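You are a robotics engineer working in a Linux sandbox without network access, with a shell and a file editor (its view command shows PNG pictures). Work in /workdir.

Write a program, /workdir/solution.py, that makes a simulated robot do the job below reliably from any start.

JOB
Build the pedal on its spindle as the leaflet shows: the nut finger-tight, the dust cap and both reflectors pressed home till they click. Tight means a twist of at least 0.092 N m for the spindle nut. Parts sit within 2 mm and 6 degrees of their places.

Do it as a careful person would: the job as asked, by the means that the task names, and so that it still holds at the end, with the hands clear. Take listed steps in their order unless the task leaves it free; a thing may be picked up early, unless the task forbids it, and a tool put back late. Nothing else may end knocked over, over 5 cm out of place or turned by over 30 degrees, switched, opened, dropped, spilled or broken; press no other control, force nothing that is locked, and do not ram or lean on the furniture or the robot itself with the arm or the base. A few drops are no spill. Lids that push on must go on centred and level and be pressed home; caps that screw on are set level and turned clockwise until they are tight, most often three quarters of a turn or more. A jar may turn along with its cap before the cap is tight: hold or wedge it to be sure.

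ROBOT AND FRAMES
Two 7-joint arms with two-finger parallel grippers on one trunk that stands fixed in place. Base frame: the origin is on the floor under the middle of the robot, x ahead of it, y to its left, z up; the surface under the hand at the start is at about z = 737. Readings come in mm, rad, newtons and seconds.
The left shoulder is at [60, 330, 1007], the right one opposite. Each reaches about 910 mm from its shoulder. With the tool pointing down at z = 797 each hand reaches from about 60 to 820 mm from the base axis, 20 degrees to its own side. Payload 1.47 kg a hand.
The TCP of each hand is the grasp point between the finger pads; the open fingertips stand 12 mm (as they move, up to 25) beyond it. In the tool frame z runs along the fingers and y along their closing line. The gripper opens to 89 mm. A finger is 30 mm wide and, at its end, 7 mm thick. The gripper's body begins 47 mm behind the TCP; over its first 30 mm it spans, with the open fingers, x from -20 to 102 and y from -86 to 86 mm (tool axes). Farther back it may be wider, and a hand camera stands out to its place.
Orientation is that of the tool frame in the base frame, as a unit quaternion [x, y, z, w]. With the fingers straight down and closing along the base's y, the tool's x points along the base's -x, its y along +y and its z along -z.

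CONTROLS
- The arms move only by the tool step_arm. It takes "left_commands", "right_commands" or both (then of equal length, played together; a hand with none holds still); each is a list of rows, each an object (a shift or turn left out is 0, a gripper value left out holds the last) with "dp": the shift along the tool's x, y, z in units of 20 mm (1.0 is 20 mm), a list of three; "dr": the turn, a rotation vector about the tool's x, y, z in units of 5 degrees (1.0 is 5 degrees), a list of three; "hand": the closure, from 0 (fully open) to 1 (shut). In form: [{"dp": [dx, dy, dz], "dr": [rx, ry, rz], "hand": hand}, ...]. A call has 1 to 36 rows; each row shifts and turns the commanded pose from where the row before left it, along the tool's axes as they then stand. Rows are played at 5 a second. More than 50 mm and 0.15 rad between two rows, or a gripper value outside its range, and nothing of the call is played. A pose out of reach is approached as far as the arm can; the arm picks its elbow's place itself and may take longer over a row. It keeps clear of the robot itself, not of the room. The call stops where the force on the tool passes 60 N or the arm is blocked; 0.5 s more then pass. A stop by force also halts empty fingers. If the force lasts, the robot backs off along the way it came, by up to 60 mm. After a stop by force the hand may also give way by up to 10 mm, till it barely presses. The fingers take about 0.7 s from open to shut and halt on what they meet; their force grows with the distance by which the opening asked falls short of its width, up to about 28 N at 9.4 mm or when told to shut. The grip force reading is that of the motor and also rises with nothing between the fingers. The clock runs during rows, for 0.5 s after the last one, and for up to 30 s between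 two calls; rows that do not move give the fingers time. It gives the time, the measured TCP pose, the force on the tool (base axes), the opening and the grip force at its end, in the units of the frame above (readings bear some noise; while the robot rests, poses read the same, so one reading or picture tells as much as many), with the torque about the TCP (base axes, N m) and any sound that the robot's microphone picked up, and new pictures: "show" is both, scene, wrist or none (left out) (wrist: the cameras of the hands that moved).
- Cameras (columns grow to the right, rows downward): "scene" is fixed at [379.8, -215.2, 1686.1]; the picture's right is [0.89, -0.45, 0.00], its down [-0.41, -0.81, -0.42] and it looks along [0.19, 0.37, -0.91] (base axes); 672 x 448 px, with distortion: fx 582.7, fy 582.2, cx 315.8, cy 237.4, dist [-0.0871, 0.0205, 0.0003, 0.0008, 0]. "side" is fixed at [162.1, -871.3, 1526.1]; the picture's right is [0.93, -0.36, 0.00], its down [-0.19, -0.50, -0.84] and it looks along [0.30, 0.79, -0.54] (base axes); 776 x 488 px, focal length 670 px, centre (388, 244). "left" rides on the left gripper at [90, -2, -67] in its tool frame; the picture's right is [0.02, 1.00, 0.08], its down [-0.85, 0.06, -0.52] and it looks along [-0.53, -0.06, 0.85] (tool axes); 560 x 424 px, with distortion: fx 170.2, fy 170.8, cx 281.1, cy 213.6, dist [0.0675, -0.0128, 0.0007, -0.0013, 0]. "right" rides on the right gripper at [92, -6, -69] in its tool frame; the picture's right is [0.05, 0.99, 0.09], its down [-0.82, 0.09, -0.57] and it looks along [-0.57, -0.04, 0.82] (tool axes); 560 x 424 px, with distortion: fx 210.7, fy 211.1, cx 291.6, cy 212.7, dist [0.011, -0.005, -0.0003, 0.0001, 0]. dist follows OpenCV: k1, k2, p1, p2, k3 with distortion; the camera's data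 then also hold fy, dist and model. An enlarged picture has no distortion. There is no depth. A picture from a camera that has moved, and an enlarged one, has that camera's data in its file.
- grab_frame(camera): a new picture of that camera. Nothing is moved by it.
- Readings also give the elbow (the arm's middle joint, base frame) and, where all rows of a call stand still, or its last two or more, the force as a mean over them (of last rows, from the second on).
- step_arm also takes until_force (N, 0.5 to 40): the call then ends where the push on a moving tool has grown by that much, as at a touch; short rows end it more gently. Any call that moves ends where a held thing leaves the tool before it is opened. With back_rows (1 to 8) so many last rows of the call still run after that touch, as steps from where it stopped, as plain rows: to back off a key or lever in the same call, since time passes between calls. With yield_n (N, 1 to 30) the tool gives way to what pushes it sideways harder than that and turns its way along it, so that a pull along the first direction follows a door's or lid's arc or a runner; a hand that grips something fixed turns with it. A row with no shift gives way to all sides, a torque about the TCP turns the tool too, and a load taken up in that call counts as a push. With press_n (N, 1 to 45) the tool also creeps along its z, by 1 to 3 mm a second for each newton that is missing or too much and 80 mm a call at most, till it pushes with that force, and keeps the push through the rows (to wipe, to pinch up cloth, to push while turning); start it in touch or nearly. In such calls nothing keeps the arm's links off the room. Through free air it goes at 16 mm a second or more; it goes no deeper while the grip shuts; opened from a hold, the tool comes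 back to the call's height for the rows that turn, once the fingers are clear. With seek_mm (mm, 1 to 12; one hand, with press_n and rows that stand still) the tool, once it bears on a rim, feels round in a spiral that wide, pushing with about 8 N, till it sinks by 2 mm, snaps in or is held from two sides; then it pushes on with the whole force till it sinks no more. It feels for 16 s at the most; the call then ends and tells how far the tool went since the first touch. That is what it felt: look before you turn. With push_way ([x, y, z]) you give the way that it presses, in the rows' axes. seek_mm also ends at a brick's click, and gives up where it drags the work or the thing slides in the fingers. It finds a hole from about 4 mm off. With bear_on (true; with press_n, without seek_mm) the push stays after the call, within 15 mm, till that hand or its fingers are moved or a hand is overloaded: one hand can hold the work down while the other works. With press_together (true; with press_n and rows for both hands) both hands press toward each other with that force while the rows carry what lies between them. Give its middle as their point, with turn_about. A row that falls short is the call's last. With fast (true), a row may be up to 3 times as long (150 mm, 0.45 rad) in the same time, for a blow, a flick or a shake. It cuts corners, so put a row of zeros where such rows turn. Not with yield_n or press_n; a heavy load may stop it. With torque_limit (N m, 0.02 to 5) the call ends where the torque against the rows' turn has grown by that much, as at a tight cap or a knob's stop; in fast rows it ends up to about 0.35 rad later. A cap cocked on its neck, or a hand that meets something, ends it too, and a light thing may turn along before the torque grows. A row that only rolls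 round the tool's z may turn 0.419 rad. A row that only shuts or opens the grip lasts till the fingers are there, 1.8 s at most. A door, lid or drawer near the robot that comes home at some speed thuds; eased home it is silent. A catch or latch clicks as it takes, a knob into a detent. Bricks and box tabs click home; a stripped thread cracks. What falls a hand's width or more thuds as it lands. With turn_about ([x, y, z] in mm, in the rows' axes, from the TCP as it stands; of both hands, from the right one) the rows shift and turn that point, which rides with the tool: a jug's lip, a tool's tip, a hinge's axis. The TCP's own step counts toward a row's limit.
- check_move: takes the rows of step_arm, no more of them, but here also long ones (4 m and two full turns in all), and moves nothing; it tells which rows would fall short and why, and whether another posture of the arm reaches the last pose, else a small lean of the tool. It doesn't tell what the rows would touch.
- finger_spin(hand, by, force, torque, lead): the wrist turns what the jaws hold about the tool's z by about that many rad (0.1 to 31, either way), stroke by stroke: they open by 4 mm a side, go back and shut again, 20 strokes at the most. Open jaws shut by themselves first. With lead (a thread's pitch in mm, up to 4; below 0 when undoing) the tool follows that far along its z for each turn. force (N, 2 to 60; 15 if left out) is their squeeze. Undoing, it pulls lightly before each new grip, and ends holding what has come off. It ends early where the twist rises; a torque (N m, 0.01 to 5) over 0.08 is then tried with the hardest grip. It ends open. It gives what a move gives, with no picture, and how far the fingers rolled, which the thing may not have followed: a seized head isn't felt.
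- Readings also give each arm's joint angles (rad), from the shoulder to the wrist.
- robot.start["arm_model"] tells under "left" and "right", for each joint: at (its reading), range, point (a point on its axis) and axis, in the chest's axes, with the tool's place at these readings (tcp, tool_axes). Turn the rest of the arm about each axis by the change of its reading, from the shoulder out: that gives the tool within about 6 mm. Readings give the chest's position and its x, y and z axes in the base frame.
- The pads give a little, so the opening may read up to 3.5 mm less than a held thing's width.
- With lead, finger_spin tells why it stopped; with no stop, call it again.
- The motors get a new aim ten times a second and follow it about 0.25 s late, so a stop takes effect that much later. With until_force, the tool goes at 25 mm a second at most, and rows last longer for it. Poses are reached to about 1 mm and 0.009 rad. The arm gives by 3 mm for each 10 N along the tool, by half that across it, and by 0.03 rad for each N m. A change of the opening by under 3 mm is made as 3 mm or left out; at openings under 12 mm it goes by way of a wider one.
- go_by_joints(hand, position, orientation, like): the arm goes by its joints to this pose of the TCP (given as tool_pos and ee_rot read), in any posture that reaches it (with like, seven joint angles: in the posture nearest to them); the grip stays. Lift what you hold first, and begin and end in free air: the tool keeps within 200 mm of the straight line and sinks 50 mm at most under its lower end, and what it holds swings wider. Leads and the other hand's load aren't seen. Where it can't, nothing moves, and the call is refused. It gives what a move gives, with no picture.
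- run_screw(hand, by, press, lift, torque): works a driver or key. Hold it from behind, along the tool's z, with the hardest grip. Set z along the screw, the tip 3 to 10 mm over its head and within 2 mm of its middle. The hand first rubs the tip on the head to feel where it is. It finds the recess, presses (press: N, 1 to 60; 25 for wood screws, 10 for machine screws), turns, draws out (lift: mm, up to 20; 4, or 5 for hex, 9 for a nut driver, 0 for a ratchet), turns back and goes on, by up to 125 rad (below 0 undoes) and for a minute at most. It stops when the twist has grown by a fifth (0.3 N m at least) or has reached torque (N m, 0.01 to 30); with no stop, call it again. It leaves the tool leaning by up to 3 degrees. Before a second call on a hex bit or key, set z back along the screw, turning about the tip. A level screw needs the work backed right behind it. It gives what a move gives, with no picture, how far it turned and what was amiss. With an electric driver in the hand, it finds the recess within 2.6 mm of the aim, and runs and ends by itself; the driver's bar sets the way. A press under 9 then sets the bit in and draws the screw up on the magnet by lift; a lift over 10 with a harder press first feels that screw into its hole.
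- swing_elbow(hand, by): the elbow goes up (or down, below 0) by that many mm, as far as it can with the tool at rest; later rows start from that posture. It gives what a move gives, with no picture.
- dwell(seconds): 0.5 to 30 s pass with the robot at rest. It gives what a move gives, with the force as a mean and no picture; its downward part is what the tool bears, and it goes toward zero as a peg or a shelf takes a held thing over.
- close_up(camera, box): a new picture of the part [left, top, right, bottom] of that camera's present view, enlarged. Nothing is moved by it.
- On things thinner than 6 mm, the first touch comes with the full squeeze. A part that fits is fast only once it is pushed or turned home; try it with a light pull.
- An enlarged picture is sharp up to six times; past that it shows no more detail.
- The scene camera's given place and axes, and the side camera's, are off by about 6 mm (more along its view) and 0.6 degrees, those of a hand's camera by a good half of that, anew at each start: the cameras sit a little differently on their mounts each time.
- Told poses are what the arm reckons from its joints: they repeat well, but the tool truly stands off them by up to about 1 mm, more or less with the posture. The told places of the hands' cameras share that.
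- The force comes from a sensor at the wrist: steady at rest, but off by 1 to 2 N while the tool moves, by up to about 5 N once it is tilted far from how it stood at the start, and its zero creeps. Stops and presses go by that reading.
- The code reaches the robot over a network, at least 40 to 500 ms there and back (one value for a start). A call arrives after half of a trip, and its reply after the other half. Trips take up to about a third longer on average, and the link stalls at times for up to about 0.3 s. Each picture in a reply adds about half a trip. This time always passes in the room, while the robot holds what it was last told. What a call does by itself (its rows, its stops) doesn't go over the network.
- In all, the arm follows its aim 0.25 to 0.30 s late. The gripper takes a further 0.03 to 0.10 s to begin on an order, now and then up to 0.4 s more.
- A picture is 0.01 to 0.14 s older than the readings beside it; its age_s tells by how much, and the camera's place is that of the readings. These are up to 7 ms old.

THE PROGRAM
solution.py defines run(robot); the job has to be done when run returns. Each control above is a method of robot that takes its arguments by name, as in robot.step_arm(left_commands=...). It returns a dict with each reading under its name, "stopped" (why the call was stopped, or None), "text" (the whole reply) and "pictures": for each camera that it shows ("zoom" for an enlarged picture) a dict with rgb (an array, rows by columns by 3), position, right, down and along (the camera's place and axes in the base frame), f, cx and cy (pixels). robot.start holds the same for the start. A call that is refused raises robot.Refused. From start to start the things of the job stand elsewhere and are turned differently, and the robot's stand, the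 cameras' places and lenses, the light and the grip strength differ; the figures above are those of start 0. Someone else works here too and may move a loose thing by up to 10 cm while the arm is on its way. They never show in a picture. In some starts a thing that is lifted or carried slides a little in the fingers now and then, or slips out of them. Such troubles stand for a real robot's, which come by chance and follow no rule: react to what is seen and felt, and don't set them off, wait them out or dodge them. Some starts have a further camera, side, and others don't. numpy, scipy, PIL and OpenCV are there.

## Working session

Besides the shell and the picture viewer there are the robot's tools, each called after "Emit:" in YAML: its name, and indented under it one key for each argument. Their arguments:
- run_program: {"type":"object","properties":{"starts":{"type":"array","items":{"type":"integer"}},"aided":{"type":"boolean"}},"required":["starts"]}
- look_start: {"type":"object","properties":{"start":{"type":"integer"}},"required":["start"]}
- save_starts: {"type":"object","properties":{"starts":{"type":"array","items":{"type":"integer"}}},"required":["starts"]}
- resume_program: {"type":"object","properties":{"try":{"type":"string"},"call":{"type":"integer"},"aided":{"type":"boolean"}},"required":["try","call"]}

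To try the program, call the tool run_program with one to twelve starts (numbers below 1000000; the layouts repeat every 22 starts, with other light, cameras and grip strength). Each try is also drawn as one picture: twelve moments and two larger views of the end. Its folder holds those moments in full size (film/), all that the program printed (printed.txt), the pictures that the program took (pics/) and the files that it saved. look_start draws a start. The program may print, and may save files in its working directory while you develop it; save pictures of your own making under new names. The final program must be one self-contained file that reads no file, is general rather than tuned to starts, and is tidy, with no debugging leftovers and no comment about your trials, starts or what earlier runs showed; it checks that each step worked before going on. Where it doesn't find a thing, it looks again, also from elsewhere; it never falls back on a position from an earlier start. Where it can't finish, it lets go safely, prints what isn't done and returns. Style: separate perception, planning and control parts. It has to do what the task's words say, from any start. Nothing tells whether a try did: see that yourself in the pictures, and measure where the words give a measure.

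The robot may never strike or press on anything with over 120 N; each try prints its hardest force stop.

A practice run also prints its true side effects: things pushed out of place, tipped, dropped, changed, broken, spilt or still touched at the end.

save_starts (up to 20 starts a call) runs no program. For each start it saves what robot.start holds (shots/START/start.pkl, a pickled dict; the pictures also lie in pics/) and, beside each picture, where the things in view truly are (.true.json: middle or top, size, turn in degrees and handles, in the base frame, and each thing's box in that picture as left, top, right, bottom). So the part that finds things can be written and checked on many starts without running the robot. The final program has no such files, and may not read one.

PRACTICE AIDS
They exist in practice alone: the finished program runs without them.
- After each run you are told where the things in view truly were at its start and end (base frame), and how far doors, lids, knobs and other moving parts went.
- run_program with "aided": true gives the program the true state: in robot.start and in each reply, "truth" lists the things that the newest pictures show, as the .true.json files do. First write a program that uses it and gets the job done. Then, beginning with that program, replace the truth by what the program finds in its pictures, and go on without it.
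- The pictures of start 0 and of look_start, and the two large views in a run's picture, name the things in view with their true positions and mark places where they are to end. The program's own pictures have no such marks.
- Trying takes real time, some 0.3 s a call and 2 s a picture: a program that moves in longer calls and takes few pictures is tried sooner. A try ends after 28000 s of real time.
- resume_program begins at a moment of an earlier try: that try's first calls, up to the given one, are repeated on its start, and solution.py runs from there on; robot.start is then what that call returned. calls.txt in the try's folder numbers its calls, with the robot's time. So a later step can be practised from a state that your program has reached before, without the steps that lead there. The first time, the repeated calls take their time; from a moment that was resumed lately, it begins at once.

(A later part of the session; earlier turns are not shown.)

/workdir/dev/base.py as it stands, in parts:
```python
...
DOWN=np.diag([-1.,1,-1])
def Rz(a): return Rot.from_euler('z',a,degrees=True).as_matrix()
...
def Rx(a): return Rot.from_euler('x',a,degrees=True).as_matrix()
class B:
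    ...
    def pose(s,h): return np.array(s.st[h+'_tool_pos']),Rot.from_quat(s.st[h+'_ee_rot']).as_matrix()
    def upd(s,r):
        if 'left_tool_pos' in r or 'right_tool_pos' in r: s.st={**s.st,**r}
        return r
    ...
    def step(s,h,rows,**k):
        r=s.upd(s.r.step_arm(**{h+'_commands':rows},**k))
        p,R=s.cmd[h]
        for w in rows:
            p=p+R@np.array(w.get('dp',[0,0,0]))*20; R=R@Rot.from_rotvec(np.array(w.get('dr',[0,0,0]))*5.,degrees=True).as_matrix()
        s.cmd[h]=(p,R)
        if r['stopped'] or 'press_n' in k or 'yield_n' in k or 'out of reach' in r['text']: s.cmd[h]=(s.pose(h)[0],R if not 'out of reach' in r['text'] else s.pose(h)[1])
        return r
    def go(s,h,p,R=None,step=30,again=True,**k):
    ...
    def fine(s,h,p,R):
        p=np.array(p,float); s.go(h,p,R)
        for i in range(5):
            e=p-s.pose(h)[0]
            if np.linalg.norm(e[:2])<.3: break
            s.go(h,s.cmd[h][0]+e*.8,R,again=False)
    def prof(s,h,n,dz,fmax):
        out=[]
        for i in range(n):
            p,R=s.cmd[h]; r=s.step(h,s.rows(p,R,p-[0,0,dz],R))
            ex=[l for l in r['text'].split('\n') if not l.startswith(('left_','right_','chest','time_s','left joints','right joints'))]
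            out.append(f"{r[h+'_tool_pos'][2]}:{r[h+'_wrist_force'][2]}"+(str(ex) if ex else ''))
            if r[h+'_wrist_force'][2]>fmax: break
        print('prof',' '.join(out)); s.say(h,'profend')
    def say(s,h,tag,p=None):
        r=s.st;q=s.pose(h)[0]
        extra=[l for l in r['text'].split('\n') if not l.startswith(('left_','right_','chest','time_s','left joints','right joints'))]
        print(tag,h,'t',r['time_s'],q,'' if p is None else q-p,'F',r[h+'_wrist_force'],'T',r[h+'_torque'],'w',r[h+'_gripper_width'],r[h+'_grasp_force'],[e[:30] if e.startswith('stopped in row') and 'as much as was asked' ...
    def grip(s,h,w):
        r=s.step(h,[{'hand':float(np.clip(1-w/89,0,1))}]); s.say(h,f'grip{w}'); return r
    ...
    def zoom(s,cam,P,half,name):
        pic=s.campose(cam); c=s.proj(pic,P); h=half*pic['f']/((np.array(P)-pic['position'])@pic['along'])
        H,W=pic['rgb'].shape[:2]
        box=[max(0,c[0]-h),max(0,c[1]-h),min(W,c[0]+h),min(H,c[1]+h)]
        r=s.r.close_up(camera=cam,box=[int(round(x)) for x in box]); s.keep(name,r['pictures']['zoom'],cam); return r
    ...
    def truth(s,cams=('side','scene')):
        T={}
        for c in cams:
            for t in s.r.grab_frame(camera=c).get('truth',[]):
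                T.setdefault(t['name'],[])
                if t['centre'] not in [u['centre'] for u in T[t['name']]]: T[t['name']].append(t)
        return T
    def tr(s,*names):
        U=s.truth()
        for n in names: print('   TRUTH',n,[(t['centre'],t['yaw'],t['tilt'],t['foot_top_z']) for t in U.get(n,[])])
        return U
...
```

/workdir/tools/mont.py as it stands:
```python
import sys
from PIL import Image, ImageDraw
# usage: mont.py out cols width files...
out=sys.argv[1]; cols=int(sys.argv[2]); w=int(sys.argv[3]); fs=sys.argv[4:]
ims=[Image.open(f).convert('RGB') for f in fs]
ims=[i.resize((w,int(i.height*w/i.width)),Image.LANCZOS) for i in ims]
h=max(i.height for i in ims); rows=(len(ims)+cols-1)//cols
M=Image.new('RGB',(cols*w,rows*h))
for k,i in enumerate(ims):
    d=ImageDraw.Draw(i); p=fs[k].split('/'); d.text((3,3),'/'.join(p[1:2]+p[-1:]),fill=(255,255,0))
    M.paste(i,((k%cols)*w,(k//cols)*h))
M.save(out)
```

Emit:
run_program:
  starts: [2]
  aided: true

```text
start 2: the program ran to its end; ended at 229 s after 228 calls; force stops 0; side effects: spindle block is still touched; pedal body is still touched; picture: runs/007_start2/film.png
truly, at the start (base frame, mm): pedal seal middle [673.0, 143.0, 758.0], turned 71.0 degrees; red sealed bearing middle [606.0, 143.0, 759.0], turned -91.0 degrees; pedal body middle [616.0, 237.0, 777.0], turned -144.0 degrees; green sealed bearing middle [603.0, -141.0, 760.0], turned 87.0 degrees; spindle nut middle [518.0, 87.0, 741.0], turned 93.0 degrees; dust cap middle [516.0, 159.0, 747.0], turned 60.0 degrees; pedal reflector middle [754.0, -125.0, 774.0], turned 80.0 degrees; pedal reflector middle [759.0, -168.0, 774.0], turned 72.0 degrees; spindle block middle [659.0, 1.0, 814.0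], turned -91.0 degrees; pedal board middle [688.0, 0.0, 750.0], turned -91.0 degrees
truly, at the end (base frame, mm): pedal seal middle [658.0, -2.0, 790.0], turned 65.0 degrees; red sealed bearing middle [658.0, -2.0, 795.0], turned -101.0 degrees; pedal body middle [658.0, -2.0, 829.0], turned -101.0 degrees; green sealed bearing middle [601.0, -144.0, 760.0], turned 87.0 degrees; spindle nut middle [518.0, 87.0, 741.0], turned 93.0 degrees; dust cap middle [516.0, 159.0, 747.0], turned 60.0 degrees; pedal reflector middle [738.0, -141.0, 751.0], turned -18.0 degrees; pedal reflector middle [754.0, -218.0, 739.0], turned 110.0 degrees; spindle block middle [658.0, -3.0, 814.0], turned -92.0 degrees; pedal board middle [688.0, -3.0, 750.0], turned -91.0 degrees; pedal leaflet middle [942.0, 45.0, 865.0], turned -88.0 degrees
.2 836.5:6.9 836.5:9.2 836.3:11.8 835.8:14.0 834.6:14.7 834.5:17.6 834.4:19.8 834.2:22.0 833.9:24.4 827.9:17.8 827.8:20.8 827.6:22.8 827.5:25.7
profend left t 130.2 [659.5  -0.8 827.5]  F [-6.8, 4.3, 25.7] T [0.01, 0.1, -0.07] w 15.5 3.3 []
   TRUTH red sealed bearing [([661.0, 0.0, 796.0], -98.0, 5, [792.0, 800.0])]
grip55 left t 136.0 [658.7   0.1 929.3]  F [-0.2, -0.1, -0.4] T [0.02, -0.04, -0.01] w 54.4 0.1 []
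grip20 left t 143.7 [616.6 236.4 812.2]  F [-0.2, 0.0, -0.3] T [0.03, -0.03, 0.0] w 30.7 28.3 []
go left t 156.0 [658.8   1.3 881. ] [-0.2  0.7 -1. ] F [0.0, -0.2, -1.3] T [0.03, -0.01, 0.0] w 30.7 27.7 []
prof 880.1:-1.2 878.7:-1.2 877.2:-1.2 875.5:-1.2 875.1:0.3 875.1:2.6 875.0:5.3 874.8:6.3 873.5:6.5 873.5:7.8 873.5:10.4 873.4:11.7 873.2:13.4 864.6:4.7 864.6:6.9 864.6:8.1 864.5:10.2 864.5:11.1 864.3:12.8 864.0:14.5 863.4:15.1 862.6:15.4 859.7:15.2 859.1:15.7 858.1:16.0 855.0:15.3 855.0:15.6 853.0:15.4 851.0:14.2 850.9:17.8
profend left t 179.9 [660.8  -0.1 850.9]  F [-2.7, 0.6, 17.8] T [0.05, 0.11, 0.03] w 31.4 26.8 []
   TRUTH pedal body [([661.0, 0.0, 829.0], -100.0, 0, [789.0, 869.0])]
   TRUTH pedal seal [([661.0, 0.0, 790.0], 65.0, 0, [788.0, 792.0])]
   TRUTH red sealed bearing [([661.0, 0.0, 795.0], -101.0, 0, [792.0, 798.0])]
grip50 left t 181.9 [660.2   0.2 850.9]  F [0.0, -0.3, -0.4] T [0.05, -0.01, -0.01] w 50.0 0.1 []
   TRUTH pedal body [([661.0, 0.0, 829.0], -100.0, 0, [789.0, 869.0])]
   TRUTH spindle block [([661.0, 0.0, 814.0], -91.0, 0, [749.0, 879.0])]
grip38 right t 187.8 [ 428.1 -175.6 1053.9]  F [0.2, 0.4, 0.0] T [-0.05, 0.02, 0.0] w 38.1 0.1 []
grip12 right t 197.7 [ 602.8 -140.6  783.8]  F [0.9, 1.8, 0.3] T [0.03, -0.01, 0.05] w 21.5 23.5 []
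go right t 198.6 [ 603.7 -141.6  845.6] [  0.7  -0.6 -74.4] F [0.1, 0.0, 0.3] T [-0.01, 0.03, -0.01] w 11.8 0.0 ['stopped in row 3 (right hand): the held thing left the tool; the commanded pose is now the measured one']
   TRUTH green sealed bearing [([600.0, -144.0, 760.0], 87.0, 0, [756.0, 763.0])]
prof 910.1:-0.2 910.4:0.1 908.6:0.3 907.7:0.0 907.8:0.2 905.3:0.1 904.5:0.2 904.5:0.3 903.3:0.2 902.9:1.3 902.4:3.9 902.3:4.4 898.5:1.0 898.3:1.2 897.7:1.3 896.7:1.2 895.7:1.3 894.8:1.2 894.5:1.6 894.5:3.4 894.4:4.5 894.4:5.6 894.4:7.0 894.4:8.4 894.4:9.4 894.4:10.5 894.4:11.7 894.4:12.5 894.4:14.0 894.4:15.2
profend right t 228.2 [659.6   0.3 894.4]  F [-2.7, -3.6, 15.2] T [-0.2, 0.26, 0.0] w 12.9 2.5 []
   TRUTH green sealed bearing [([601.0, -144.0, 760.0], 87.0, 0, [756.0, 763.0])]
```

```bash
cd /workdir; grep -v ^grip runs/007*/printed.txt | head -19; tail -1 runs/007*/calls.txt | cut -c1-200; cd runs/007*; python3 ../../tools/mont.py /tmp/m.png 3 500 r0?.png r1?.png b?.png g?.png
```

```text
go left t 10.7 [659.5  -0.2 832.6] [ 0.5 -0.8 22.6] F [-0.5, 0.6, 0.5] T [-0.03, -0.03, 0.0] w 24.1 0.0 ['stopped in row 14 (left hand):']
go left t 26.8 [658.7  -0.3 870.2] [-0.3 -0.9  0.2] F [-0.1, 0.1, -0.3] T [-0.02, -0.01, 0.0] w 23.7 9.1 []
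prof 868.1:-0.3 865.9:-0.1 863.8:-0.2 862.3:-0.4 860.0:-0.3 857.7:-0.4 855.8:-0.3 853.9:-0.3 852.2:-0.3 849.6:-0.5 848.8:-0.4 846.3:-0.3 846.1:2.6 844.7:3.6 842.9:3.8
profend left t 39.4 [659.8  -0.5 842.9]  F [-1.0, 0.7, 3.8] T [0.02, 0.01, -0.01] w 23.7 8.3 []
   TRUTH pedal seal [([660.0, 0.0, 822.0], 70.0, 0, [820.0, 824.0])]
tool x [-0.77 -0.28 -0.57]
go left t 49.3 [656.6  -0.7 860.2] [ 0.53 -0.23 -0.92] F [-0.6, 0.8, 0.7] T [-0.14, -0.01, -0.09] w 14.8 0.2 []
corner dz [  2.93   1.07 -27.12]
prof 858.3:0.6 857.4:0.7 854.9:0.6 852.9:0.8 852.4:3.4 852.4:5.5 852.0:7.9 851.9:10.9 851.6:12.4 850.1:13.0 849.0:15.1 847.0:14.0 845.8:14.7 842.8:13.8 841.6:14.2 839.1:13.4 837.7:13.8 836.0:14.9 835.9:16.4 835.6:19.0 835.3:22.2 834.6:23.4 831.9:22.3 831.6:24.1 831.4:25.4
profend left t 69.3 [659.5  -1.2 831.4]  F [-6.8, 3.6, 25.4] T [0.04, 0.09, -0.05] w 16.3 3.1 []
go left t 70.8 [656.7  -0.6 878.3] [  0.63  -0.13 -52.82] F [-0.7, 0.7, 0.6] T [-0.12, -0.04, -0.08] w 14.8 0.1 ['stopped in row 3 (left hand): the held thing left the tool; the commanded pose is now the measured one']
   TRUTH pedal seal [([660.0, 0.0, 791.0], 68.0, 8, [787.0, 796.0])]
go left t 87.6 [659.4   0.6 870.1] [0.4 0.  0.1] F [0.3, -0.3, -0.4] T [0.04, 0.04, 0.0] w 23.7 18.3 []
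prof 867.8:-0.4 865.7:-0.4 864.5:-0.2 862.4:-0.4 860.5:-0.4 858.6:-0.5 856.0:-0.4 854.0:-0.3 851.9:-0.6 849.8:-0.3 848.4:-0.2 846.6:0.0 844.6:-0.3 842.6:-0.4 840.9:-0.2
profend left t 99.5 [658.9   0.6 840.9]  F [-0.2, -1.6, -0.2] T [-0.05, 0.01, -0.01] w 23.7 19.1 []
   TRUTH red sealed bearing [([660.0, 0.0, 805.0], -94.0, 5, [801.0, 810.0])]
tool x [-0.77 -0.28 -0.57]
go left t 108.5 [656.8   0.3 861.3] [0.73 0.77 0.18] F [-0.8, 0.5, 0.6] T [-0.09, -0.05, -0.06] w 14.4 0.1 []
corner dz [  2.93   1.07 -27.12]
228 228.7 s grab_frame
```

View /tmp/m.png

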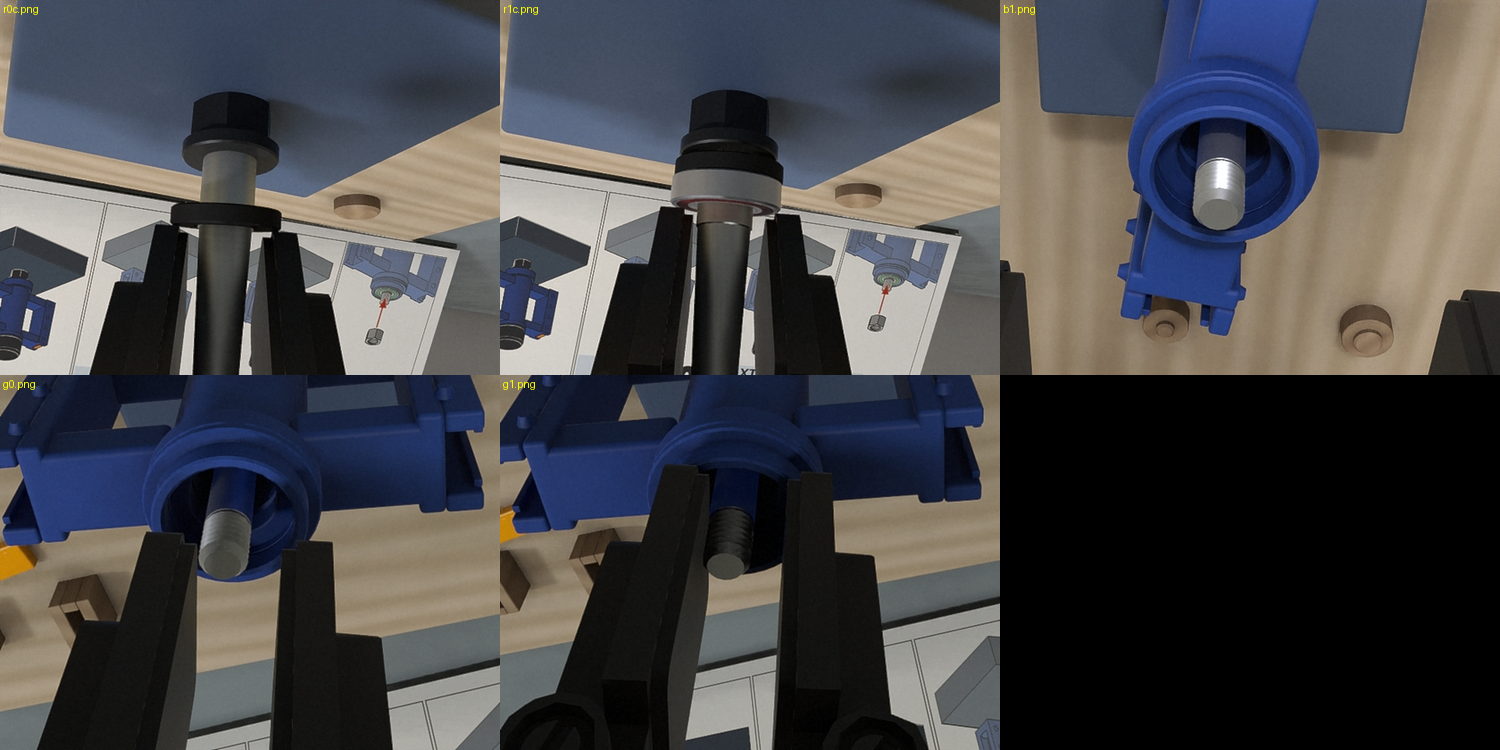

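```bash
cd /workdir; sed -n 180,197p runs/007*/calls.txt | tr '\n' ';'; cat > dev/e4.py <<'EOF'
def run(robot):
    b=B(robot); T=b.tr('pedal board','spindle block','green sealed bearing','pedal reflector'); tr=b.tr
    sp=np.array([661,0,879.])
    h='right'; R=Rz(-20)@DOWN
    t=T['green sealed bearing'][0]; c=np.array(t['centre']); z=t['foot_top_z'][1]-4+25.2
    b.grip(h,38)
    b.go(h,[c[0],c[1],930],R); b.fine(h,[c[0],c[1],z+10],R); b.go(h,[c[0],c[1],z],R,step=12); b.zoom(h,c,30,'p0'); b.grip(h,12)
    b.zoom(h,c,30,'p1')
    b.prof(h,8,-1,15); tr('pedal board','spindle block','green sealed bearing','pedal reflector')
    b.zoom(h,c,30,'p2')
    b.go(h,[c[0],c[1],920],R); b.fine(h,[sp[0],sp[1],912],R); tr('green sealed bearing')
    b.zoom(h,sp,30,f'g0')
    b.prof(h,30,1,15)
    b.zoom(h,sp,30,f'g1'); tr('green sealed bearing')
    b.go(h,b.pose(h)[0],R,again=False); b.grip(h,32);b.zoom(h,sp,30,f'g2'); tr('green sealed bearing')
EOF
cat dev/base.py dev/e4.py > solution.py
```

```text
180 192.7 s step_arm;181 193.5 s step_arm;182 194.3 s step_arm;183 195.1 s step_arm;184 195.9 s step_arm;185 196.7 s step_arm;186 197.7 s step_arm;187 198.6 s step_arm;188 200.6 s step_arm;189 201.4 s step_arm;190 202.2 s step_arm;191 203.0 s step_arm;192 203.8 s step_arm;193 203.8 s grab_frame;194 204.0 s grab_frame;195 204.1 s close_up;196 205.0 s step_arm;197 205.8 s step_arm;
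```

```bash
cd /workdir; sed -n 172,180p runs/007*/calls.txt | tr '\n' ';'
```

```text
172 183.3 s step_arm;173 183.4 s grab_frame;174 183.5 s grab_frame;175 183.6 s close_up;176 186.7 s step_arm;177 187.8 s step_arm;178 190.3 s step_arm;179 191.9 s step_arm;180 192.7 s step_arm;
```

Emit:
resume_program:
  try: "007_start2"
  call: 177
  aided: true

```text
start 2: the program ran to its end; ended at 236 s after 69 calls; force stops 0; side effects: the hand isn't clear of pedal body; picture: runs/008_start2/film.png
truly, at the start (base frame, mm): pedal seal middle [673.0, 143.0, 758.0], turned 71.0 degrees; red sealed bearing middle [606.0, 143.0, 759.0], turned -91.0 degrees; pedal body middle [616.0, 237.0, 777.0], turned -144.0 degrees; green sealed bearing middle [603.0, -141.0, 760.0], turned 87.0 degrees; spindle nut middle [518.0, 87.0, 741.0], turned 93.0 degrees; dust cap middle [516.0, 159.0, 747.0], turned 60.0 degrees; pedal reflector middle [754.0, -125.0, 774.0], turned 80.0 degrees; pedal reflector middle [759.0, -168.0, 774.0], turned 72.0 degrees; spindle block middle [659.0, 1.0, 814.0], turned -91.0 degrees; pedal board middle [688.0, 0.0, 750.0], turned -91.0 degrees
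truly, at the end (base frame, mm): pedal seal middle [661.0, -1.0, 790.0], turned 65.0 degrees; red sealed bearing middle [661.0, -1.0, 795.0], turned -101.0 degrees; pedal body middle [661.0, 0.0, 829.0], turned -100.0 degrees; green sealed bearing middle [605.0, -142.0, 760.0], turned 87.0 degrees; spindle nut middle [518.0, 87.0, 741.0], turned 93.0 degrees; dust cap middle [516.0, 159.0, 747.0], turned 60.0 degrees; pedal reflector middle [756.0, -127.0, 774.0], turned 80.0 degrees; pedal reflector middle [760.0, -169.0, 774.0], turned 72.0 degrees; spindle block middle [661.0, -1.0, 814.0], turned -91.0 degrees; pedal board middle [690.0, -1.0, 750.0], turned -91.0 degrees; pedal leaflet middle [942.0, 45.0, 865.0], turned -88.0 degrees
   TRUTH pedal board [([691.0, -1.0, 750.0], -91.0, 0, [737.0, 762.0])]
   TRUTH spindle block [([661.0, 0.0, 814.0], -91.0, 0, [749.0, 879.0])]
   TRUTH green sealed bearing [([605.0, -142.0, 760.0], 87.0, 0, [756.0, 763.0])]
   TRUTH pedal reflector [([757.0, -126.0, 774.0], 80.0, 0, [749.0, 800.0]), ([761.0, -169.0, 774.0], 72.0, 0, [749.0, 800.0])]
grip38 right t 188.9 [ 427.9 -175.6 1053.6]  F [0.2, 0.4, 0.1] T [-0.05, 0.01, 0.0] w 38.1 0.0 []
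grip12 right t 198.8 [ 605.2 -141.   784.1]  F [0.2, 1.1, 1.4] T [0.02, 0.01, -0.01] w 21.5 23.3 []
prof 784.1:0.3 784.1:-2.2 784.2:-4.9 784.2:-7.7 784.3:-10.2 785.9:-10.2 791.3:0.3['stopped in row 1 (right hand): the held thing left the tool; the commanded pose is now the measured one'] 792.3:0.3
profend right t 205.2 [ 605.4 -141.1  792.3]  F [0.1, 0.4, 0.3] T [-0.06, 0.0, -0.01] w 11.8 0.1 []
   TRUTH pedal board [([690.0, -1.0, 750.0], -91.0, 0, [737.0, 762.0])]
   TRUTH spindle block [([661.0, -1.0, 814.0], -91.0, 0, [749.0, 879.0])]
   TRUTH green sealed bearing [([605.0, -142.0, 760.0], 87.0, 0, [756.0, 763.0])]
   TRUTH pedal reflector [([756.0, -127.0, 774.0], 80.0, 0, [749.0, 800.0]), ([760.0, -169.0, 774.0], 72.0, 0, [749.0, 800.0])]
   TRUTH green sealed bearing [([605.0, -142.0, 760.0], 87.0, 0, [756.0, 763.0])]
prof 911.5:0.2 910.2:0.1 908.9:0.0 908.1:0.4 907.1:0.1 906.9:0.4 906.1:0.2 904.9:0.1 903.5:0.0 902.5:0.1 901.6:0.0 900.4:-0.1 899.2:-0.3 898.1:-0.1 897.1:0.3 896.9:0.6 896.0:0.0 895.1:0.3 894.6:1.5 894.6:3.3 894.6:4.7 894.6:5.8 894.6:7.0 894.6:8.4 894.6:9.4 894.6:10.7 894.6:11.2 894.6:12.5 894.5:14.0 894.5:14.9
profend right t 233.6 [661.7  -0.  894.5]  F [-2.7, -2.0, 14.9] T [-0.17, 0.23, 0.0] w 12.6 1.3 []
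   TRUTH green sealed bearing [([605.0, -142.0, 760.0], 87.0, 0, [756.0, 764.0])]
grip32 right t 235.9 [662.5   0.1 894.8]  F [0.1, 0.3, 0.1] T [-0.04, 0.01, 0.0] w 31.8 0.1 []
   TRUTH green sealed bearing [([605.0, -142.0, 760.0], 87.0, 0, [756.0, 764.0])]
```

```bash
cd /workdir/runs/008*; python3 ../../tools/mont.py /tmp/m.png 3 520 p?.png
```

```text
(no output)
```

View /tmp/m.png

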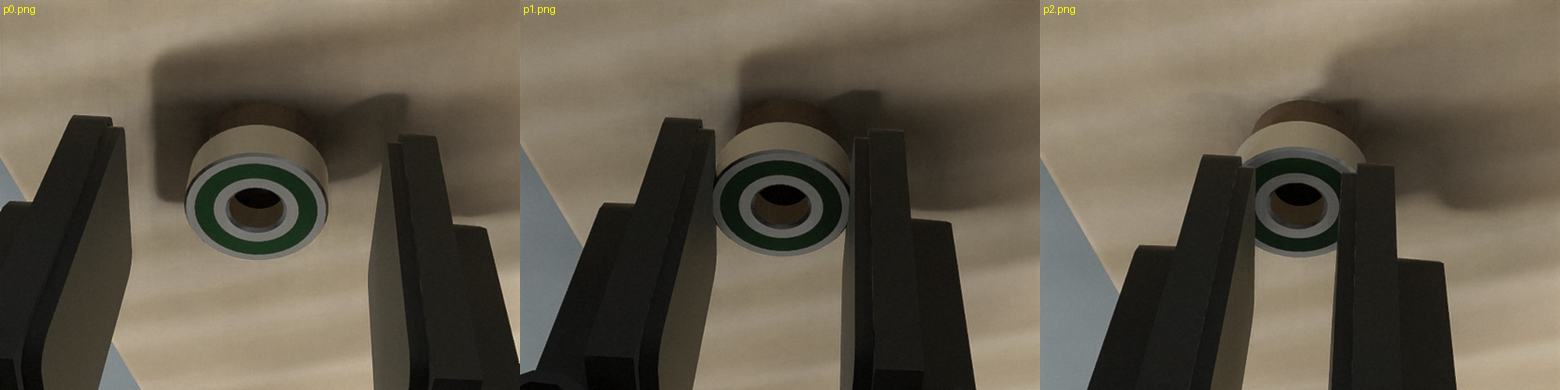

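```bash
cd /workdir; cat > dev/e4.py <<'EOF'
def run(robot):
    b=B(robot); T=b.truth(); tr=b.tr
    h='right'; R=Rz(-20)@DOWN
    t=T['green sealed bearing'][0]; c=np.array(t['centre']); z=t['foot_top_z'][1]-7+25.2
    b.go(h,[c[0],c[1],930],R)
    for dy,w in ((-0.8,18),(0,18),(0.8,18),(0,10)):
        b.grip(h,34)
        c2=c+R[:,1]*dy
        b.fine(h,[c2[0],c2[1],z+10],R); b.fine(h,[c2[0],c2[1],z],R); b.grip(h,w)
        for i in range(5):
            b.step(h,[{'dp':[0,0,-1/20]}]); print('   ',b.st[h+'_tool_pos'],b.st[h+'_wrist_force'],b.st[h+'_torque'],b.st[h+'_gripper_width'])
            if b.st[h+'_wrist_force'][2]<-6: break
        tr('green sealed bearing')
        b.go(h,[c2[0],c2[1],z],R,again=False)
    b.grip(h,34)
EOF
cat dev/base.py dev/e4.py > solution.py
```

```text
(no output)
```

Emit:
resume_program:
  try: "007_start2"
  call: 177
  aided: true

```text
start 2: the program ran to its end; ended at 257 s after 84 calls; force stops 0; side effects: the hand isn't clear of outer bearing; picture: runs/009_start2/film.png
truly, at the start (base frame, mm): pedal seal middle [673.0, 143.0, 758.0], turned 71.0 degrees; red sealed bearing middle [606.0, 143.0, 759.0], turned -91.0 degrees; pedal body middle [616.0, 237.0, 777.0], turned -144.0 degrees; green sealed bearing middle [603.0, -141.0, 760.0], turned 87.0 degrees; spindle nut middle [518.0, 87.0, 741.0], turned 93.0 degrees; dust cap middle [516.0, 159.0, 747.0], turned 60.0 degrees; pedal reflector middle [754.0, -125.0, 774.0], turned 80.0 degrees; pedal reflector middle [759.0, -168.0, 774.0], turned 72.0 degrees; spindle block middle [659.0, 1.0, 814.0], turned -91.0 degrees; pedal board middle [688.0, 0.0, 750.0], turned -91.0 degrees
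truly, at the end (base frame, mm): pedal body middle [660.0, -1.0, 829.0], turned -101.0 degrees; green sealed bearing middle [604.0, -142.0, 760.0], turned 87.0 degrees; spindle nut middle [518.0, 87.0, 741.0], turned 93.0 degrees; dust cap middle [516.0, 159.0, 747.0], turned 60.0 degrees; pedal reflector middle [755.0, -127.0, 774.0], turned 80.0 degrees; pedal reflector middle [760.0, -170.0, 774.0], turned 72.0 degrees; spindle block middle [660.0, -1.0, 814.0], turned -91.0 degrees; pedal board middle [690.0, -1.0, 750.0], turned -91.0 degrees; pedal leaflet middle [942.0, 45.0, 865.0], turned -88.0 degrees
grip34 right t 193.2 [ 605.  -141.7  929.5]  F [0.0, 0.1, 0.2] T [0.0, -0.01, 0.0] w 34.0 0.0 []
grip18 right t 201.6 [ 605.5 -141.5  782.2]  F [0.5, 3.0, 1.6] T [0.0, 0.01, -0.02] w 21.5 18.3 []
    [605.4, -141.5, 782.2] [1.6, 3.1, 0.1] [0.06, -0.03, 0.02] 21.5
    [605.3, -141.7, 782.2] [2.3, 3.2, -1.7] [0.06, -0.03, -0.01] 21.5
    [605.1, -141.8, 782.2] [2.5, 2.3, -3.0] [0.05, -0.03, -0.03] 21.5
    [604.1, -142.2, 782.1] [2.4, 2.3, -4.3] [0.04, -0.05, -0.03] 21.5
    [603.8, -142.4, 782.2] [2.2, 2.8, -5.4] [0.0, -0.01, -0.02] 21.5
   TRUTH green sealed bearing [([603.0, -144.0, 760.0], 87.0, 0, [756.0, 763.0])]
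grip34 right t 207.6 [ 604.7 -142.4  780.7]  F [0.3, 0.2, 0.1] T [-0.02, 0.03, 0.0] w 34.4 0.1 []
grip18 right t 218.4 [ 605.6 -142.4  781.9]  F [-0.4, -1.7, 0.5] T [-0.11, 0.08, -0.05] w 21.5 17.7 []
    [605.6, -142.4, 781.9] [0.1, -2.3, 0.0] [-0.09, 0.01, -0.03] 21.5
    [605.6, -142.4, 781.9] [1.1, -2.2, -1.7] [-0.09, -0.01, 0.01] 21.5
    [605.2, -142.1, 782.0] [1.2, -1.7, -4.4] [-0.11, 0.01, 0.0] 21.5
    [605.2, -142.2, 782.9] [1.1, -0.7, -6.7] [-0.07, 0.03, -0.02] 21.5
   TRUTH green sealed bearing [([603.0, -143.0, 760.0], 87.0, 0, [757.0, 763.0])]
grip34 right t 224.1 [ 605.9 -142.   783.4]  F [0.1, 0.5, -0.2] T [-0.07, 0.02, -0.01] w 34.4 0.1 []
grip18 right t 234.8 [ 605.8 -141.9  781.6]  F [-0.7, -1.5, 0.6] T [-0.15, 0.03, -0.04] w 21.5 17.9 []
    [605.8, -141.8, 781.6] [0.3, -2.0, 0.2] [-0.13, 0.03, 0.04] 21.5
    [605.7, -141.8, 781.6] [1.2, -1.8, -1.6] [-0.15, 0.0, 0.07] 21.5
    [605.3, -141.5, 781.6] [0.8, -1.8, -4.5] [-0.09, -0.05, 0.02] 21.5
    [605.1, -141.5, 782.6] [0.7, -0.4, -6.6] [-0.11, -0.07, 0.0] 21.5
   TRUTH green sealed bearing [([604.0, -142.0, 760.0], 87.0, 0, [757.0, 764.0])]
grip34 right t 240.1 [ 605.6 -140.8  780.4]  F [0.1, 0.4, 0.3] T [-0.05, 0.0, 0.01] w 34.4 0.0 []
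grip10 right t 250.6 [ 605.5 -141.7  781.2]  F [0.8, 1.3, 0.2] T [-0.02, 0.02, 0.05] w 21.5 27.2 []
    [605.5, -141.6, 781.3] [1.6, 1.2, -2.3] [-0.05, -0.04, 0.05] 21.5
    [605.4, -141.6, 781.3] [1.8, 1.3, -5.1] [-0.08, -0.05, 0.01] 21.5
    [605.1, -141.6, 781.3] [1.4, 1.0, -8.0] [-0.04, -0.04, 0.02] 21.5
   TRUTH green sealed bearing [([604.0, -142.0, 760.0], 87.0, 0, [757.0, 764.0])]
grip34 right t 256.8 [ 605.3 -141.7  780.5]  F [0.1, 0.2, -0.1] T [-0.04, 0.01, 0.0] w 34.4 0.1 []
```

```bash
cd /workdir; cat > dev/e4.py <<'EOF'
def run(robot):
    b=B(robot); T=b.truth(); tr=b.tr
    h='right'; R=Rz(-30)@DOWN
    t=T['green sealed bearing'][0]; c=np.array(t['centre']); z=t['foot_top_z'][1]-7+25.2
    b.go(h,[c[0],c[1],930],R)
    b.grip(h,34)
    b.go(h,[c[0],c[1],z+10],R); b.fine(h,[c[0],c[1],z],R); b.grip(h,10)
    for i in range(14):
        fz=b.st[h+'_wrist_force'][2]
        up=np.clip((4.5+fz)/2.5,0,1.2)
        a=(10 if i==0 else 20)*(-1)**i
        b.step(h,[{'dp':[0,0,-up/20/3],'dr':[0,0,a/5/3]}]*3); print('   ',up,b.st[h+'_tool_pos'],b.st[h+'_wrist_force'],b.st[h+'_torque'],b.st[h+'_gripper_width'])
        if b.pose(h)[0][2]>z+6: break
    tr('green sealed bearing','pedal board','pedal reflector')
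    b.zoom(h,c,30,'p0')
EOF
cat dev/base.py dev/e4.py > solution.py
```

```text
(no output)
```

Emit:
resume_program:
  try: "007_start2"
  call: 177
  aided: true

```text
start 2: the program ran to its end; ended at 209 s after 24 calls; force stops 0; side effects: outer bearing is still touched; picture: runs/010_start2/film.png
truly, at the start (base frame, mm): pedal seal middle [673.0, 143.0, 758.0], turned 71.0 degrees; red sealed bearing middle [606.0, 143.0, 759.0], turned -91.0 degrees; pedal body middle [616.0, 237.0, 777.0], turned -144.0 degrees; green sealed bearing middle [603.0, -141.0, 760.0], turned 87.0 degrees; spindle nut middle [518.0, 87.0, 741.0], turned 93.0 degrees; dust cap middle [516.0, 159.0, 747.0], turned 60.0 degrees; pedal reflector middle [754.0, -125.0, 774.0], turned 80.0 degrees; pedal reflector middle [759.0, -168.0, 774.0], turned 72.0 degrees; spindle block middle [659.0, 1.0, 814.0], turned -91.0 degrees; pedal board middle [688.0, 0.0, 750.0], turned -91.0 degrees
truly, at the end (base frame, mm): pedal body middle [660.0, -1.0, 829.0], turned -100.0 degrees; green sealed bearing middle [605.0, -143.0, 760.0], turned 85.0 degrees; spindle nut middle [518.0, 87.0, 741.0], turned 93.0 degrees; dust cap middle [516.0, 159.0, 747.0], turned 60.0 degrees; pedal reflector middle [756.0, -127.0, 774.0], turned 80.0 degrees; pedal reflector middle [760.0, -170.0, 774.0], turned 72.0 degrees; spindle block middle [661.0, -1.0, 814.0], turned -91.0 degrees; pedal board middle [690.0, -1.0, 750.0], turned -91.0 degrees; pedal leaflet middle [942.0, 45.0, 865.0], turned -88.0 degrees
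grip34 right t 191.2 [ 605.5 -141.6  929.1]  F [0.2, 0.3, 0.1] T [-0.03, 0.02, -0.01] w 34.0 0.1 []
grip10 right t 198.8 [ 605.2 -141.8  781.4]  F [1.1, 2.0, 0.0] T [0.02, 0.0, -0.03] w 21.1 28.1 []
    1.2 [604.7, -141.9, 781.4] [0.6, 1.0, -2.0] [-0.02, 0.04, 0.0] 21.5
    1.0 [605.3, -141.5, 781.9] [2.8, 1.7, -2.9] [-0.01, -0.03, -0.05] 21.5
    0.64 [604.4, -141.4, 782.3] [-0.1, 1.5, -1.8] [-0.03, 0.03, 0.0] 21.5
    1.08 [605.1, -141.4, 783.2] [0.9, 1.4, -4.6] [0.0, -0.02, -0.06] 21.5
    0.0 [604.8, -141.9, 784.2] [0.0, 0.2, -2.7] [-0.02, 0.03, 0.09] 21.5
    0.72 [604.9, -141.3, 784.8] [1.9, 1.2, -3.0] [-0.01, -0.03, -0.09] 21.5
    0.6 [604.6, -142.0, 785.3] [0.7, 0.5, -2.7] [-0.02, 0.01, 0.06] 21.5
    0.72 [606.0, -141.1, 787.8] [-0.4, 0.0, 1.7] [-0.11, 0.0, -0.01] 14.1
   TRUTH green sealed bearing [([605.0, -143.0, 760.0], 85.0, 1, [756.0, 764.0])]
   TRUTH pedal board [([690.0, -1.0, 750.0], -91.0, 0, [737.0, 762.0])]
   TRUTH pedal reflector [([756.0, -127.0, 774.0], 80.0, 0, [749.0, 800.0]), ([760.0, -170.0, 774.0], 72.0, 0, [749.0, 800.0])]
```

```bash
cd /workdir; cat > dev/e4.py <<'EOF'
def run(robot):
    b=B(robot); T=b.truth(); tr=b.tr
    h='right'; R=Rz(-30)@DOWN
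    t=T['green sealed bearing'][0]; c=np.array(t['centre']); z=749+4+25.2
    b.go(h,[c[0],c[1],930],R)
    b.grip(h,34)
    b.go(h,[c[0]+75,c[1]-45,850],R); b.zoom(h,c,20,'p0'); b.go(h,[c[0],c[1],850],R)
    b.go(h,[c[0],c[1],z+10],R); b.fine(h,[c[0],c[1],z],R); b.grip(h,0)
    piv=np.array([c[0],c[1],757.]); off=R.T@(piv-np.array([c[0],c[1],z]))
    up=0
    for i in range(10):
        fz=b.st[h+'_wrist_force'][2]
        up+=np.clip((4+fz)/2.5,0,1.0)
        a=min(3+2*i,10)*(-1)**i
        R2=R@Rx(a)
        b.go(h,piv+[0,0,up]-R2@off,R2,step=1,again=False); print('   ',a,round(up,1),b.st[h+'_tool_pos'],b.st[h+'_wrist_force'],b.st[h+'_torque'],b.st[h+'_gripper_width'])
        U=tr('green sealed bearing')
        if up>6: break
    tr('pedal board','pedal reflector')
    b.zoom(h,c,30,'p1')
EOF
cat dev/base.py dev/e4.py > solution.py
```

```text
(no output)
```

Emit:
resume_program:
  try: "007_start2"
  call: 177
  aided: true

```text
start 2: the program ran to its end; ended at 225 s after 49 calls; force stops 0; side effects: outer bearing is still touched; picture: runs/011_start2/film.png
truly, at the start (base frame, mm): pedal seal middle [673.0, 143.0, 758.0], turned 71.0 degrees; red sealed bearing middle [606.0, 143.0, 759.0], turned -91.0 degrees; pedal body middle [616.0, 237.0, 777.0], turned -144.0 degrees; green sealed bearing middle [603.0, -141.0, 760.0], turned 87.0 degrees; spindle nut middle [518.0, 87.0, 741.0], turned 93.0 degrees; dust cap middle [516.0, 159.0, 747.0], turned 60.0 degrees; pedal reflector middle [754.0, -125.0, 774.0], turned 80.0 degrees; pedal reflector middle [759.0, -168.0, 774.0], turned 72.0 degrees; spindle block middle [659.0, 1.0, 814.0], turned -91.0 degrees; pedal board middle [688.0, 0.0, 750.0], turned -91.0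 degrees
truly, at the end (base frame, mm): pedal body middle [661.0, 0.0, 829.0], turned -100.0 degrees; green sealed bearing middle [604.0, -143.0, 770.0], turned 84.0 degrees; spindle nut middle [518.0, 87.0, 741.0], turned 93.0 degrees; dust cap middle [516.0, 159.0, 747.0], turned 60.0 degrees; pedal reflector middle [756.0, -127.0, 774.0], turned 80.0 degrees; pedal reflector middle [760.0, -169.0, 774.0], turned 72.0 degrees; spindle block middle [661.0, -1.0, 814.0], turned -91.0 degrees; pedal board middle [690.0, -1.0, 750.0], turned -91.0 degrees; pedal leaflet middle [942.0, 45.0, 865.0], turned -88.0 degrees
grip34 right t 191.1 [ 605.4 -141.6  929.7]  F [0.2, 0.3, 0.0] T [-0.04, 0.02, -0.01] w 34.0 0.1 []
grip0 right t 202.6 [ 605.5 -141.9  778.5]  F [0.9, 1.1, 0.0] T [0.0, 0.02, -0.01] w 21.1 27.9 []
    3 1.0 [605.8, -141.1, 778.0] [1.4, 1.3, -2.1] [0.09, -0.05, 0.04] 21.1
   TRUTH green sealed bearing [([605.0, -142.0, 760.0], 87.0, 1, [756.0, 764.0])]
    -5 1.8 [604.5, -142.5, 777.7] [1.1, 0.1, -4.8] [-0.22, 0.08, 0.02] 21.5
   TRUTH green sealed bearing [([605.0, -142.0, 760.0], 87.0, 2, [756.0, 764.0])]
    7 1.8 [606.6, -139.9, 778.2] [-0.4, -1.9, -5.4] [0.15, -0.05, 0.04] 21.5
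   TRUTH green sealed bearing [([605.0, -142.0, 760.0], 87.0, 3, [756.0, 764.0])]
    -9 1.8 [604.1, -143.5, 778.0] [0.7, 2.1, -5.7] [-0.12, 0.02, 0.02] 21.5
   TRUTH green sealed bearing [([605.0, -142.0, 760.0], 87.0, 4, [756.0, 765.0])]
    10 1.8 [607.2, -138.9, 778.1] [-0.1, -1.3, -3.1] [0.0, 0.01, 0.03] 21.5
   TRUTH green sealed bearing [([605.0, -142.0, 760.0], 88.0, 4, [756.0, 765.0])]
    -10 2.1 [603.5, -144.1, 779.5] [0.1, 0.4, 0.0] [-0.05, 0.02, -0.01] 21.1
   TRUTH green sealed bearing [([604.0, -143.0, 765.0], 84.0, 11, [759.0, 771.0]), ([604.0, -144.0, 765.0], 84.0, 10, [759.0, 771.0])]
    10 3.1 [607.2, -138.1, 781.0] [0.4, 0.1, 0.0] [-0.01, 0.05, -0.01] 21.1
   TRUTH green sealed bearing [([605.0, -141.0, 767.0], 84.0, 10, [761.0, 772.0])]
    -10 4.1 [603.0, -144.2, 782.1] [0.2, 0.6, -0.1] [-0.07, 0.03, 0.0] 21.1
   TRUTH green sealed bearing [([603.0, -143.0, 768.0], 84.0, 11, [762.0, 774.0]), ([604.0, -143.0, 768.0], 84.0, 11, [762.0, 774.0])]
    10 5.1 [607.1, -137.5, 781.9] [0.3, 0.3, -0.1] [-0.04, 0.04, -0.01] 21.1
   TRUTH green sealed bearing [([605.0, -140.0, 767.0], 84.0, 9, [762.0, 773.0])]
    -10 6.1 [603.3, -144.1, 783.9] [0.2, 0.2, 0.0] [-0.02, 0.03, 0.0] 21.1
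   TRUTH green sealed bearing [([604.0, -143.0, 770.0], 84.0, 10, [764.0, 776.0])]
   TRUTH pedal board [([690.0, -1.0, 750.0], -91.0, 0, [737.0, 762.0])]
   TRUTH pedal reflector [([756.0, -127.0, 774.0], 80.0, 0, [749.0, 800.0]), ([760.0, -169.0, 774.0], 72.0, 0, [749.0, 800.0])]
```

```bash
cd /workdir; head -2 runs/011*/calls.txt; tail -1 runs/011*/calls.txt; cat > dev/e4.py <<'EOF'
def run(robot):
    b=B(robot); T=b.truth(); tr=b.tr
    h='right'; R=Rz(-30)@DOWN
    sp=np.array([661.3,-0.2,879.])
    b.go(h,[605,-141,920],R); b.fine(h,[sp[0],sp[1],910],R); tr('green sealed bearing','pedal body')
    b.zoom(h,sp,30,f'g0')
    b.prof(h,30,1,8)
    b.zoom(h,sp,30,f'g1'); tr('green sealed bearing')
    b.go(h,b.pose(h)[0]+[0,0,.5],R,again=False); b.grip(h,32);b.zoom(h,sp,30,f'g2'); tr('green sealed bearing')
    b.go(h,[sp[0],sp[1],912],R); b.grip(h,13); b.go(h,[sp[0],sp[1],903],R); b.prof(h,30,1.5,15); tr('green sealed bearing','pedal body')
    b.go(h,[sp[0],sp[1],930],R);b.go(h,[sp[0],sp[1],930],R); b.zoom(h,sp,30,f'g3')
    b.go(h,[500,-250,1000],Rz(-30)@DOWN)
    h='left'; t=T['spindle nut'][0]; c=np.array(t['centre']); R=Rz(t['yaw'])@DOWN
    z=t['foot_top_z'][0]+1.5+25.2
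    b.grip(h,28)
    b.go(h,[c[0],c[1],900],R); b.go(h,[c[0],c[1],z+10],R); b.fine(h,[c[0],c[1],z],R); b.grip(h,5);b.zoom(h,c,25,f'n0')
    b.go(h,[c[0],c[1],920],R); b.fine(h,[sp[0]-.5,sp[1],910],R); tr('spindle nut'); b.zoom(h,sp,25,f'n1')
    b.prof(h,30,1,5); tr('spindle nut'); b.zoom(h,sp,25,f'n2')
    for i in range(3):
        r=b.upd(robot.finger_spin(hand=h,by=31,force=15,torque=0.11,lead=1.25)); b.say(h,'spin'); print(r['text'][-500:]); tr('spindle nut'); b.zoom(h,sp,25,f'n{3+i}')
EOF
cat dev/base.py dev/e4.py > solution.py
```

```text
1 1.2 s step_arm
2 5.4 s step_arm
226 225.0 s close_up
```

Emit:
resume_program:
  try: "011_start2"
  call: 226
  aided: true

```text
start 2: the program ran to its end; ended at 462 s after 96 calls; force stops 0; side effects: the hand isn't clear of pedal body; picture: runs/012_start2/film.png
truly, at the start (base frame, mm): pedal seal middle [673.0, 143.0, 758.0], turned 71.0 degrees; red sealed bearing middle [606.0, 143.0, 759.0], turned -91.0 degrees; pedal body middle [616.0, 237.0, 777.0], turned -144.0 degrees; green sealed bearing middle [603.0, -141.0, 760.0], turned 87.0 degrees; spindle nut middle [518.0, 87.0, 741.0], turned 93.0 degrees; dust cap middle [516.0, 159.0, 747.0], turned 60.0 degrees; pedal reflector middle [754.0, -125.0, 774.0], turned 80.0 degrees; pedal reflector middle [759.0, -168.0, 774.0], turned 72.0 degrees; spindle block middle [659.0, 1.0, 814.0], turned -91.0 degrees; pedal board middle [688.0, 0.0, 750.0], turned -91.0 degrees
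truly, at the end (base frame, mm): pedal body middle [661.0, 0.0, 829.0], turned -100.0 degrees; green sealed bearing middle [661.0, 0.0, 866.0], turned 11.0 degrees; spindle nut middle [661.0, 0.0, 874.0], turned 107.0 degrees; dust cap middle [516.0, 159.0, 747.0], turned 60.0 degrees; pedal reflector middle [756.0, -127.0, 774.0], turned 80.0 degrees; pedal reflector middle [760.0, -169.0, 774.0], turned 72.0 degrees; spindle block middle [661.0, 0.0, 814.0], turned -91.0 degrees; pedal board middle [690.0, -1.0, 750.0], turned -91.0 degrees; pedal leaflet middle [942.0, 45.0, 865.0], turned -88.0 degrees
.0, -1.0, 887.0], 94.0, 2, [883.0, 892.0])]
prof 908.2:-0.3 907.0:-0.3 904.6:-2.6 904.6:-2.4 904.6:-1.0 904.6:0.3 904.6:1.3 904.6:2.8 904.6:4.0 904.5:5.1
profend left t 289.8 [660.9   0.1 904.5]  F [-2.9, 3.8, 5.1] T [0.1, 0.04, -0.02] w 12.9 21.5 []
   TRUTH spindle nut [([661.0, 0.0, 883.0], 93.0, 0, [878.0, 887.0])]
spin left t 350.4 [661.1  -0.6 901.7]  F [-0.1, 0.3, -0.2] T [-0.05, -0.03, 0.0] w 21.1 0.0 ['fingers rolled: 17.279', 'strokes: 7']
.1, 226.9, 1149.8]
right_tool_pos: [501.0, -249.8, 1000.1]
right_ee_rot: [0.257, 0.966, 0.001, -0.001]
right_wrist_force: [0.1, 0.4, 0.1]
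right_mean force: [0.22, 0.38, 0.11]
right_torque: [-0.06, 0.01, -0.01]
right_gripper_width: 13.3
right_grasp_force: 0.2
right_joint angles: [1.072, -0.14, -0.848, 2.044, -0.11, 1.192, -2.353]
right_elbow: [92.1, -354.0, 1302.0]
chest position: [-0.0, 0.2, 1007.1]
chest axes: [[1.0, 0.0, 0.0], [0.0, 1.0, 0.0], [0.0, 0.0, 1.0]]
fingers rolled: 17.279
strokes: 7
   TRUTH spindle nut [([661.0, 0.0, 879.0], -178.0, 0, [875.0, 884.0])]
spin left t 419.0 [660.2  -0.5 898.6]  F [0.0, 0.3, 0.0] T [-0.06, -0.01, -0.01] w 20.0 0.0 ['fingers rolled: 19.199', 'strokes: 7']
06.0, 240.9, 1148.9]
right_tool_pos: [501.0, -249.8, 1000.1]
right_ee_rot: [0.257, 0.966, 0.001, -0.001]
right_wrist_force: [0.5, 0.1, 0.1]
right_mean force: [0.4, 0.16, 0.06]
right_torque: [-0.02, 0.07, -0.02]
right_gripper_width: 13.3
right_grasp_force: 0.1
right_joint angles: [1.07, -0.14, -0.846, 2.044, -0.11, 1.192, -2.353]
right_elbow: [92.1, -354.0, 1302.0]
chest position: [-0.0, 0.2, 1007.1]
chest axes: [[1.0, 0.0, 0.0], [0.0, 1.0, 0.0], [0.0, 0.0, 1.0]]
fingers rolled: 19.199
strokes: 7
   TRUTH spindle nut [([661.0, 0.0, 876.0], 162.0, 0, [871.0, 880.0])]
spin left t 461.1 [660.9  -0.7 897.8]  F [-0.3, 0.5, -0.1] T [-0.09, -0.05, 0.0] w 20.0 0.2 ['fingers rolled: 7.191', 'strokes: 5', 'stopped: the twist at the wrist rose to the torque asked for']

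right_ee_rot: [0.257, 0.966, 0.001, -0.001]
right_wrist_force: [0.4, 0.0, 0.0]
right_mean force: [0.39, 0.1, 0.03]
right_torque: [0.0, 0.05, -0.03]
right_gripper_width: 13.3
right_grasp_force: 0.0
right_joint angles: [1.068, -0.14, -0.846, 2.044, -0.108, 1.192, -2.353]
right_elbow: [92.1, -354.0, 1302.0]
chest position: [-0.0, 0.2, 1007.1]
chest axes: [[1.0, 0.0, 0.0], [0.0, 1.0, 0.0], [0.0, 0.0, 1.0]]
fingers rolled: 7.191
strokes: 5
stopped: the twist at the wrist rose to the torque asked for
   TRUTH spindle nut [([661.0, 0.0, 874.0], 107.0, 0, [870.0, 879.0])]
```

```bash
cd /workdir/runs/012*; head -16 printed.txt | cut -c1-330; tail -1 calls.txt; python3 ../../tools/mont.py /tmp/m.png 4 420 g[0-3].png n[0125].png
```

```text
   TRUTH green sealed bearing [([661.0, 0.0, 893.0], 87.0, 1, [889.0, 896.0]), ([661.0, -1.0, 892.0], 87.0, 1, [889.0, 896.0])]
   TRUTH pedal body [([661.0, 0.0, 829.0], -100.0, 0, [789.0, 869.0])]
prof 908.8:0.0 907.8:0.0 906.7:-0.2 906.7:-0.1 905.7:-0.1 904.6:-0.1 903.4:0.1 902.3:0.0 901.0:-0.1 899.9:0.2 899.0:-0.1 899.0:1.7 899.0:3.9 898.7:4.4 898.5:4.4 897.6:5.0 896.8:5.4 896.8:7.4 896.8:8.6
profend right t 245.9 [661.7  -0.5 896.8]  F [-2.4, -1.0, 8.6] T [-0.07, 0.09, 0.01] w 21.1 27.7 []
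   TRUTH green sealed bearing [([661.0, 0.0, 879.0], 87.0, 1, [876.0, 883.0])]
grip32 right t 248.2 [661.2  -0.4 896.7]  F [-0.1, 0.4, 0.4] T [-0.04, -0.03, 0.0] w 32.6 0.1 []
   TRUTH green sealed bearing [([661.0, 0.0, 879.0], 87.0, 1, [876.0, 883.0])]
grip13 right t 250.4 [661.4   0.2 912.2]  F [0.0, 0.3, -0.2] T [-0.03, -0.01, -0.01] w 13.3 0.0 []
prof 907.5:7.0 907.5:8.3 906.9:10.5 905.7:10.8 905.2:12.5 904.7:12.4 902.5:12.2 901.5:12.4 901.3:14.7 901.3:16.0
profend right t 259.2 [661.8   0.5 901.3]  F [-3.9, -2.3, 16.0] T [-0.16, 0.14, -0.01] w 14.1 1.8 []
   TRUTH green sealed bearing [([661.0, 0.0, 873.0], 86.0, 2, [869.0, 877.0])]
   TRUTH pedal body [([661.0, 0.0, 829.0], -100.0, 0, [789.0, 869.0])]
grip28 left t 265.6 [ 499.7  249.9 1000.7]  F [-0.1, 0.1, -0.1] T [-0.02, -0.03, -0.01] w 28.1 0.0 []
grip5 left t 274.9 [517.6  86.2 763.9]  F [-0.1, 0.1, -0.2] T [-0.03, -0.02, -0.01] w 12.9 21.8 []
   TRUTH spindle nut [([661.0, -1.0, 887.0], 94.0, 2, [883.0, 892.0])]
prof 908.2:-0.3 907.0:-0.3 904.6:-2.6 904.6:-2.4 904.6:-1.0 904.6:0.3 904.6:1.3 904.6:2.8 904.6:4.0 904.5:5.1
322 461.6 s close_up
```

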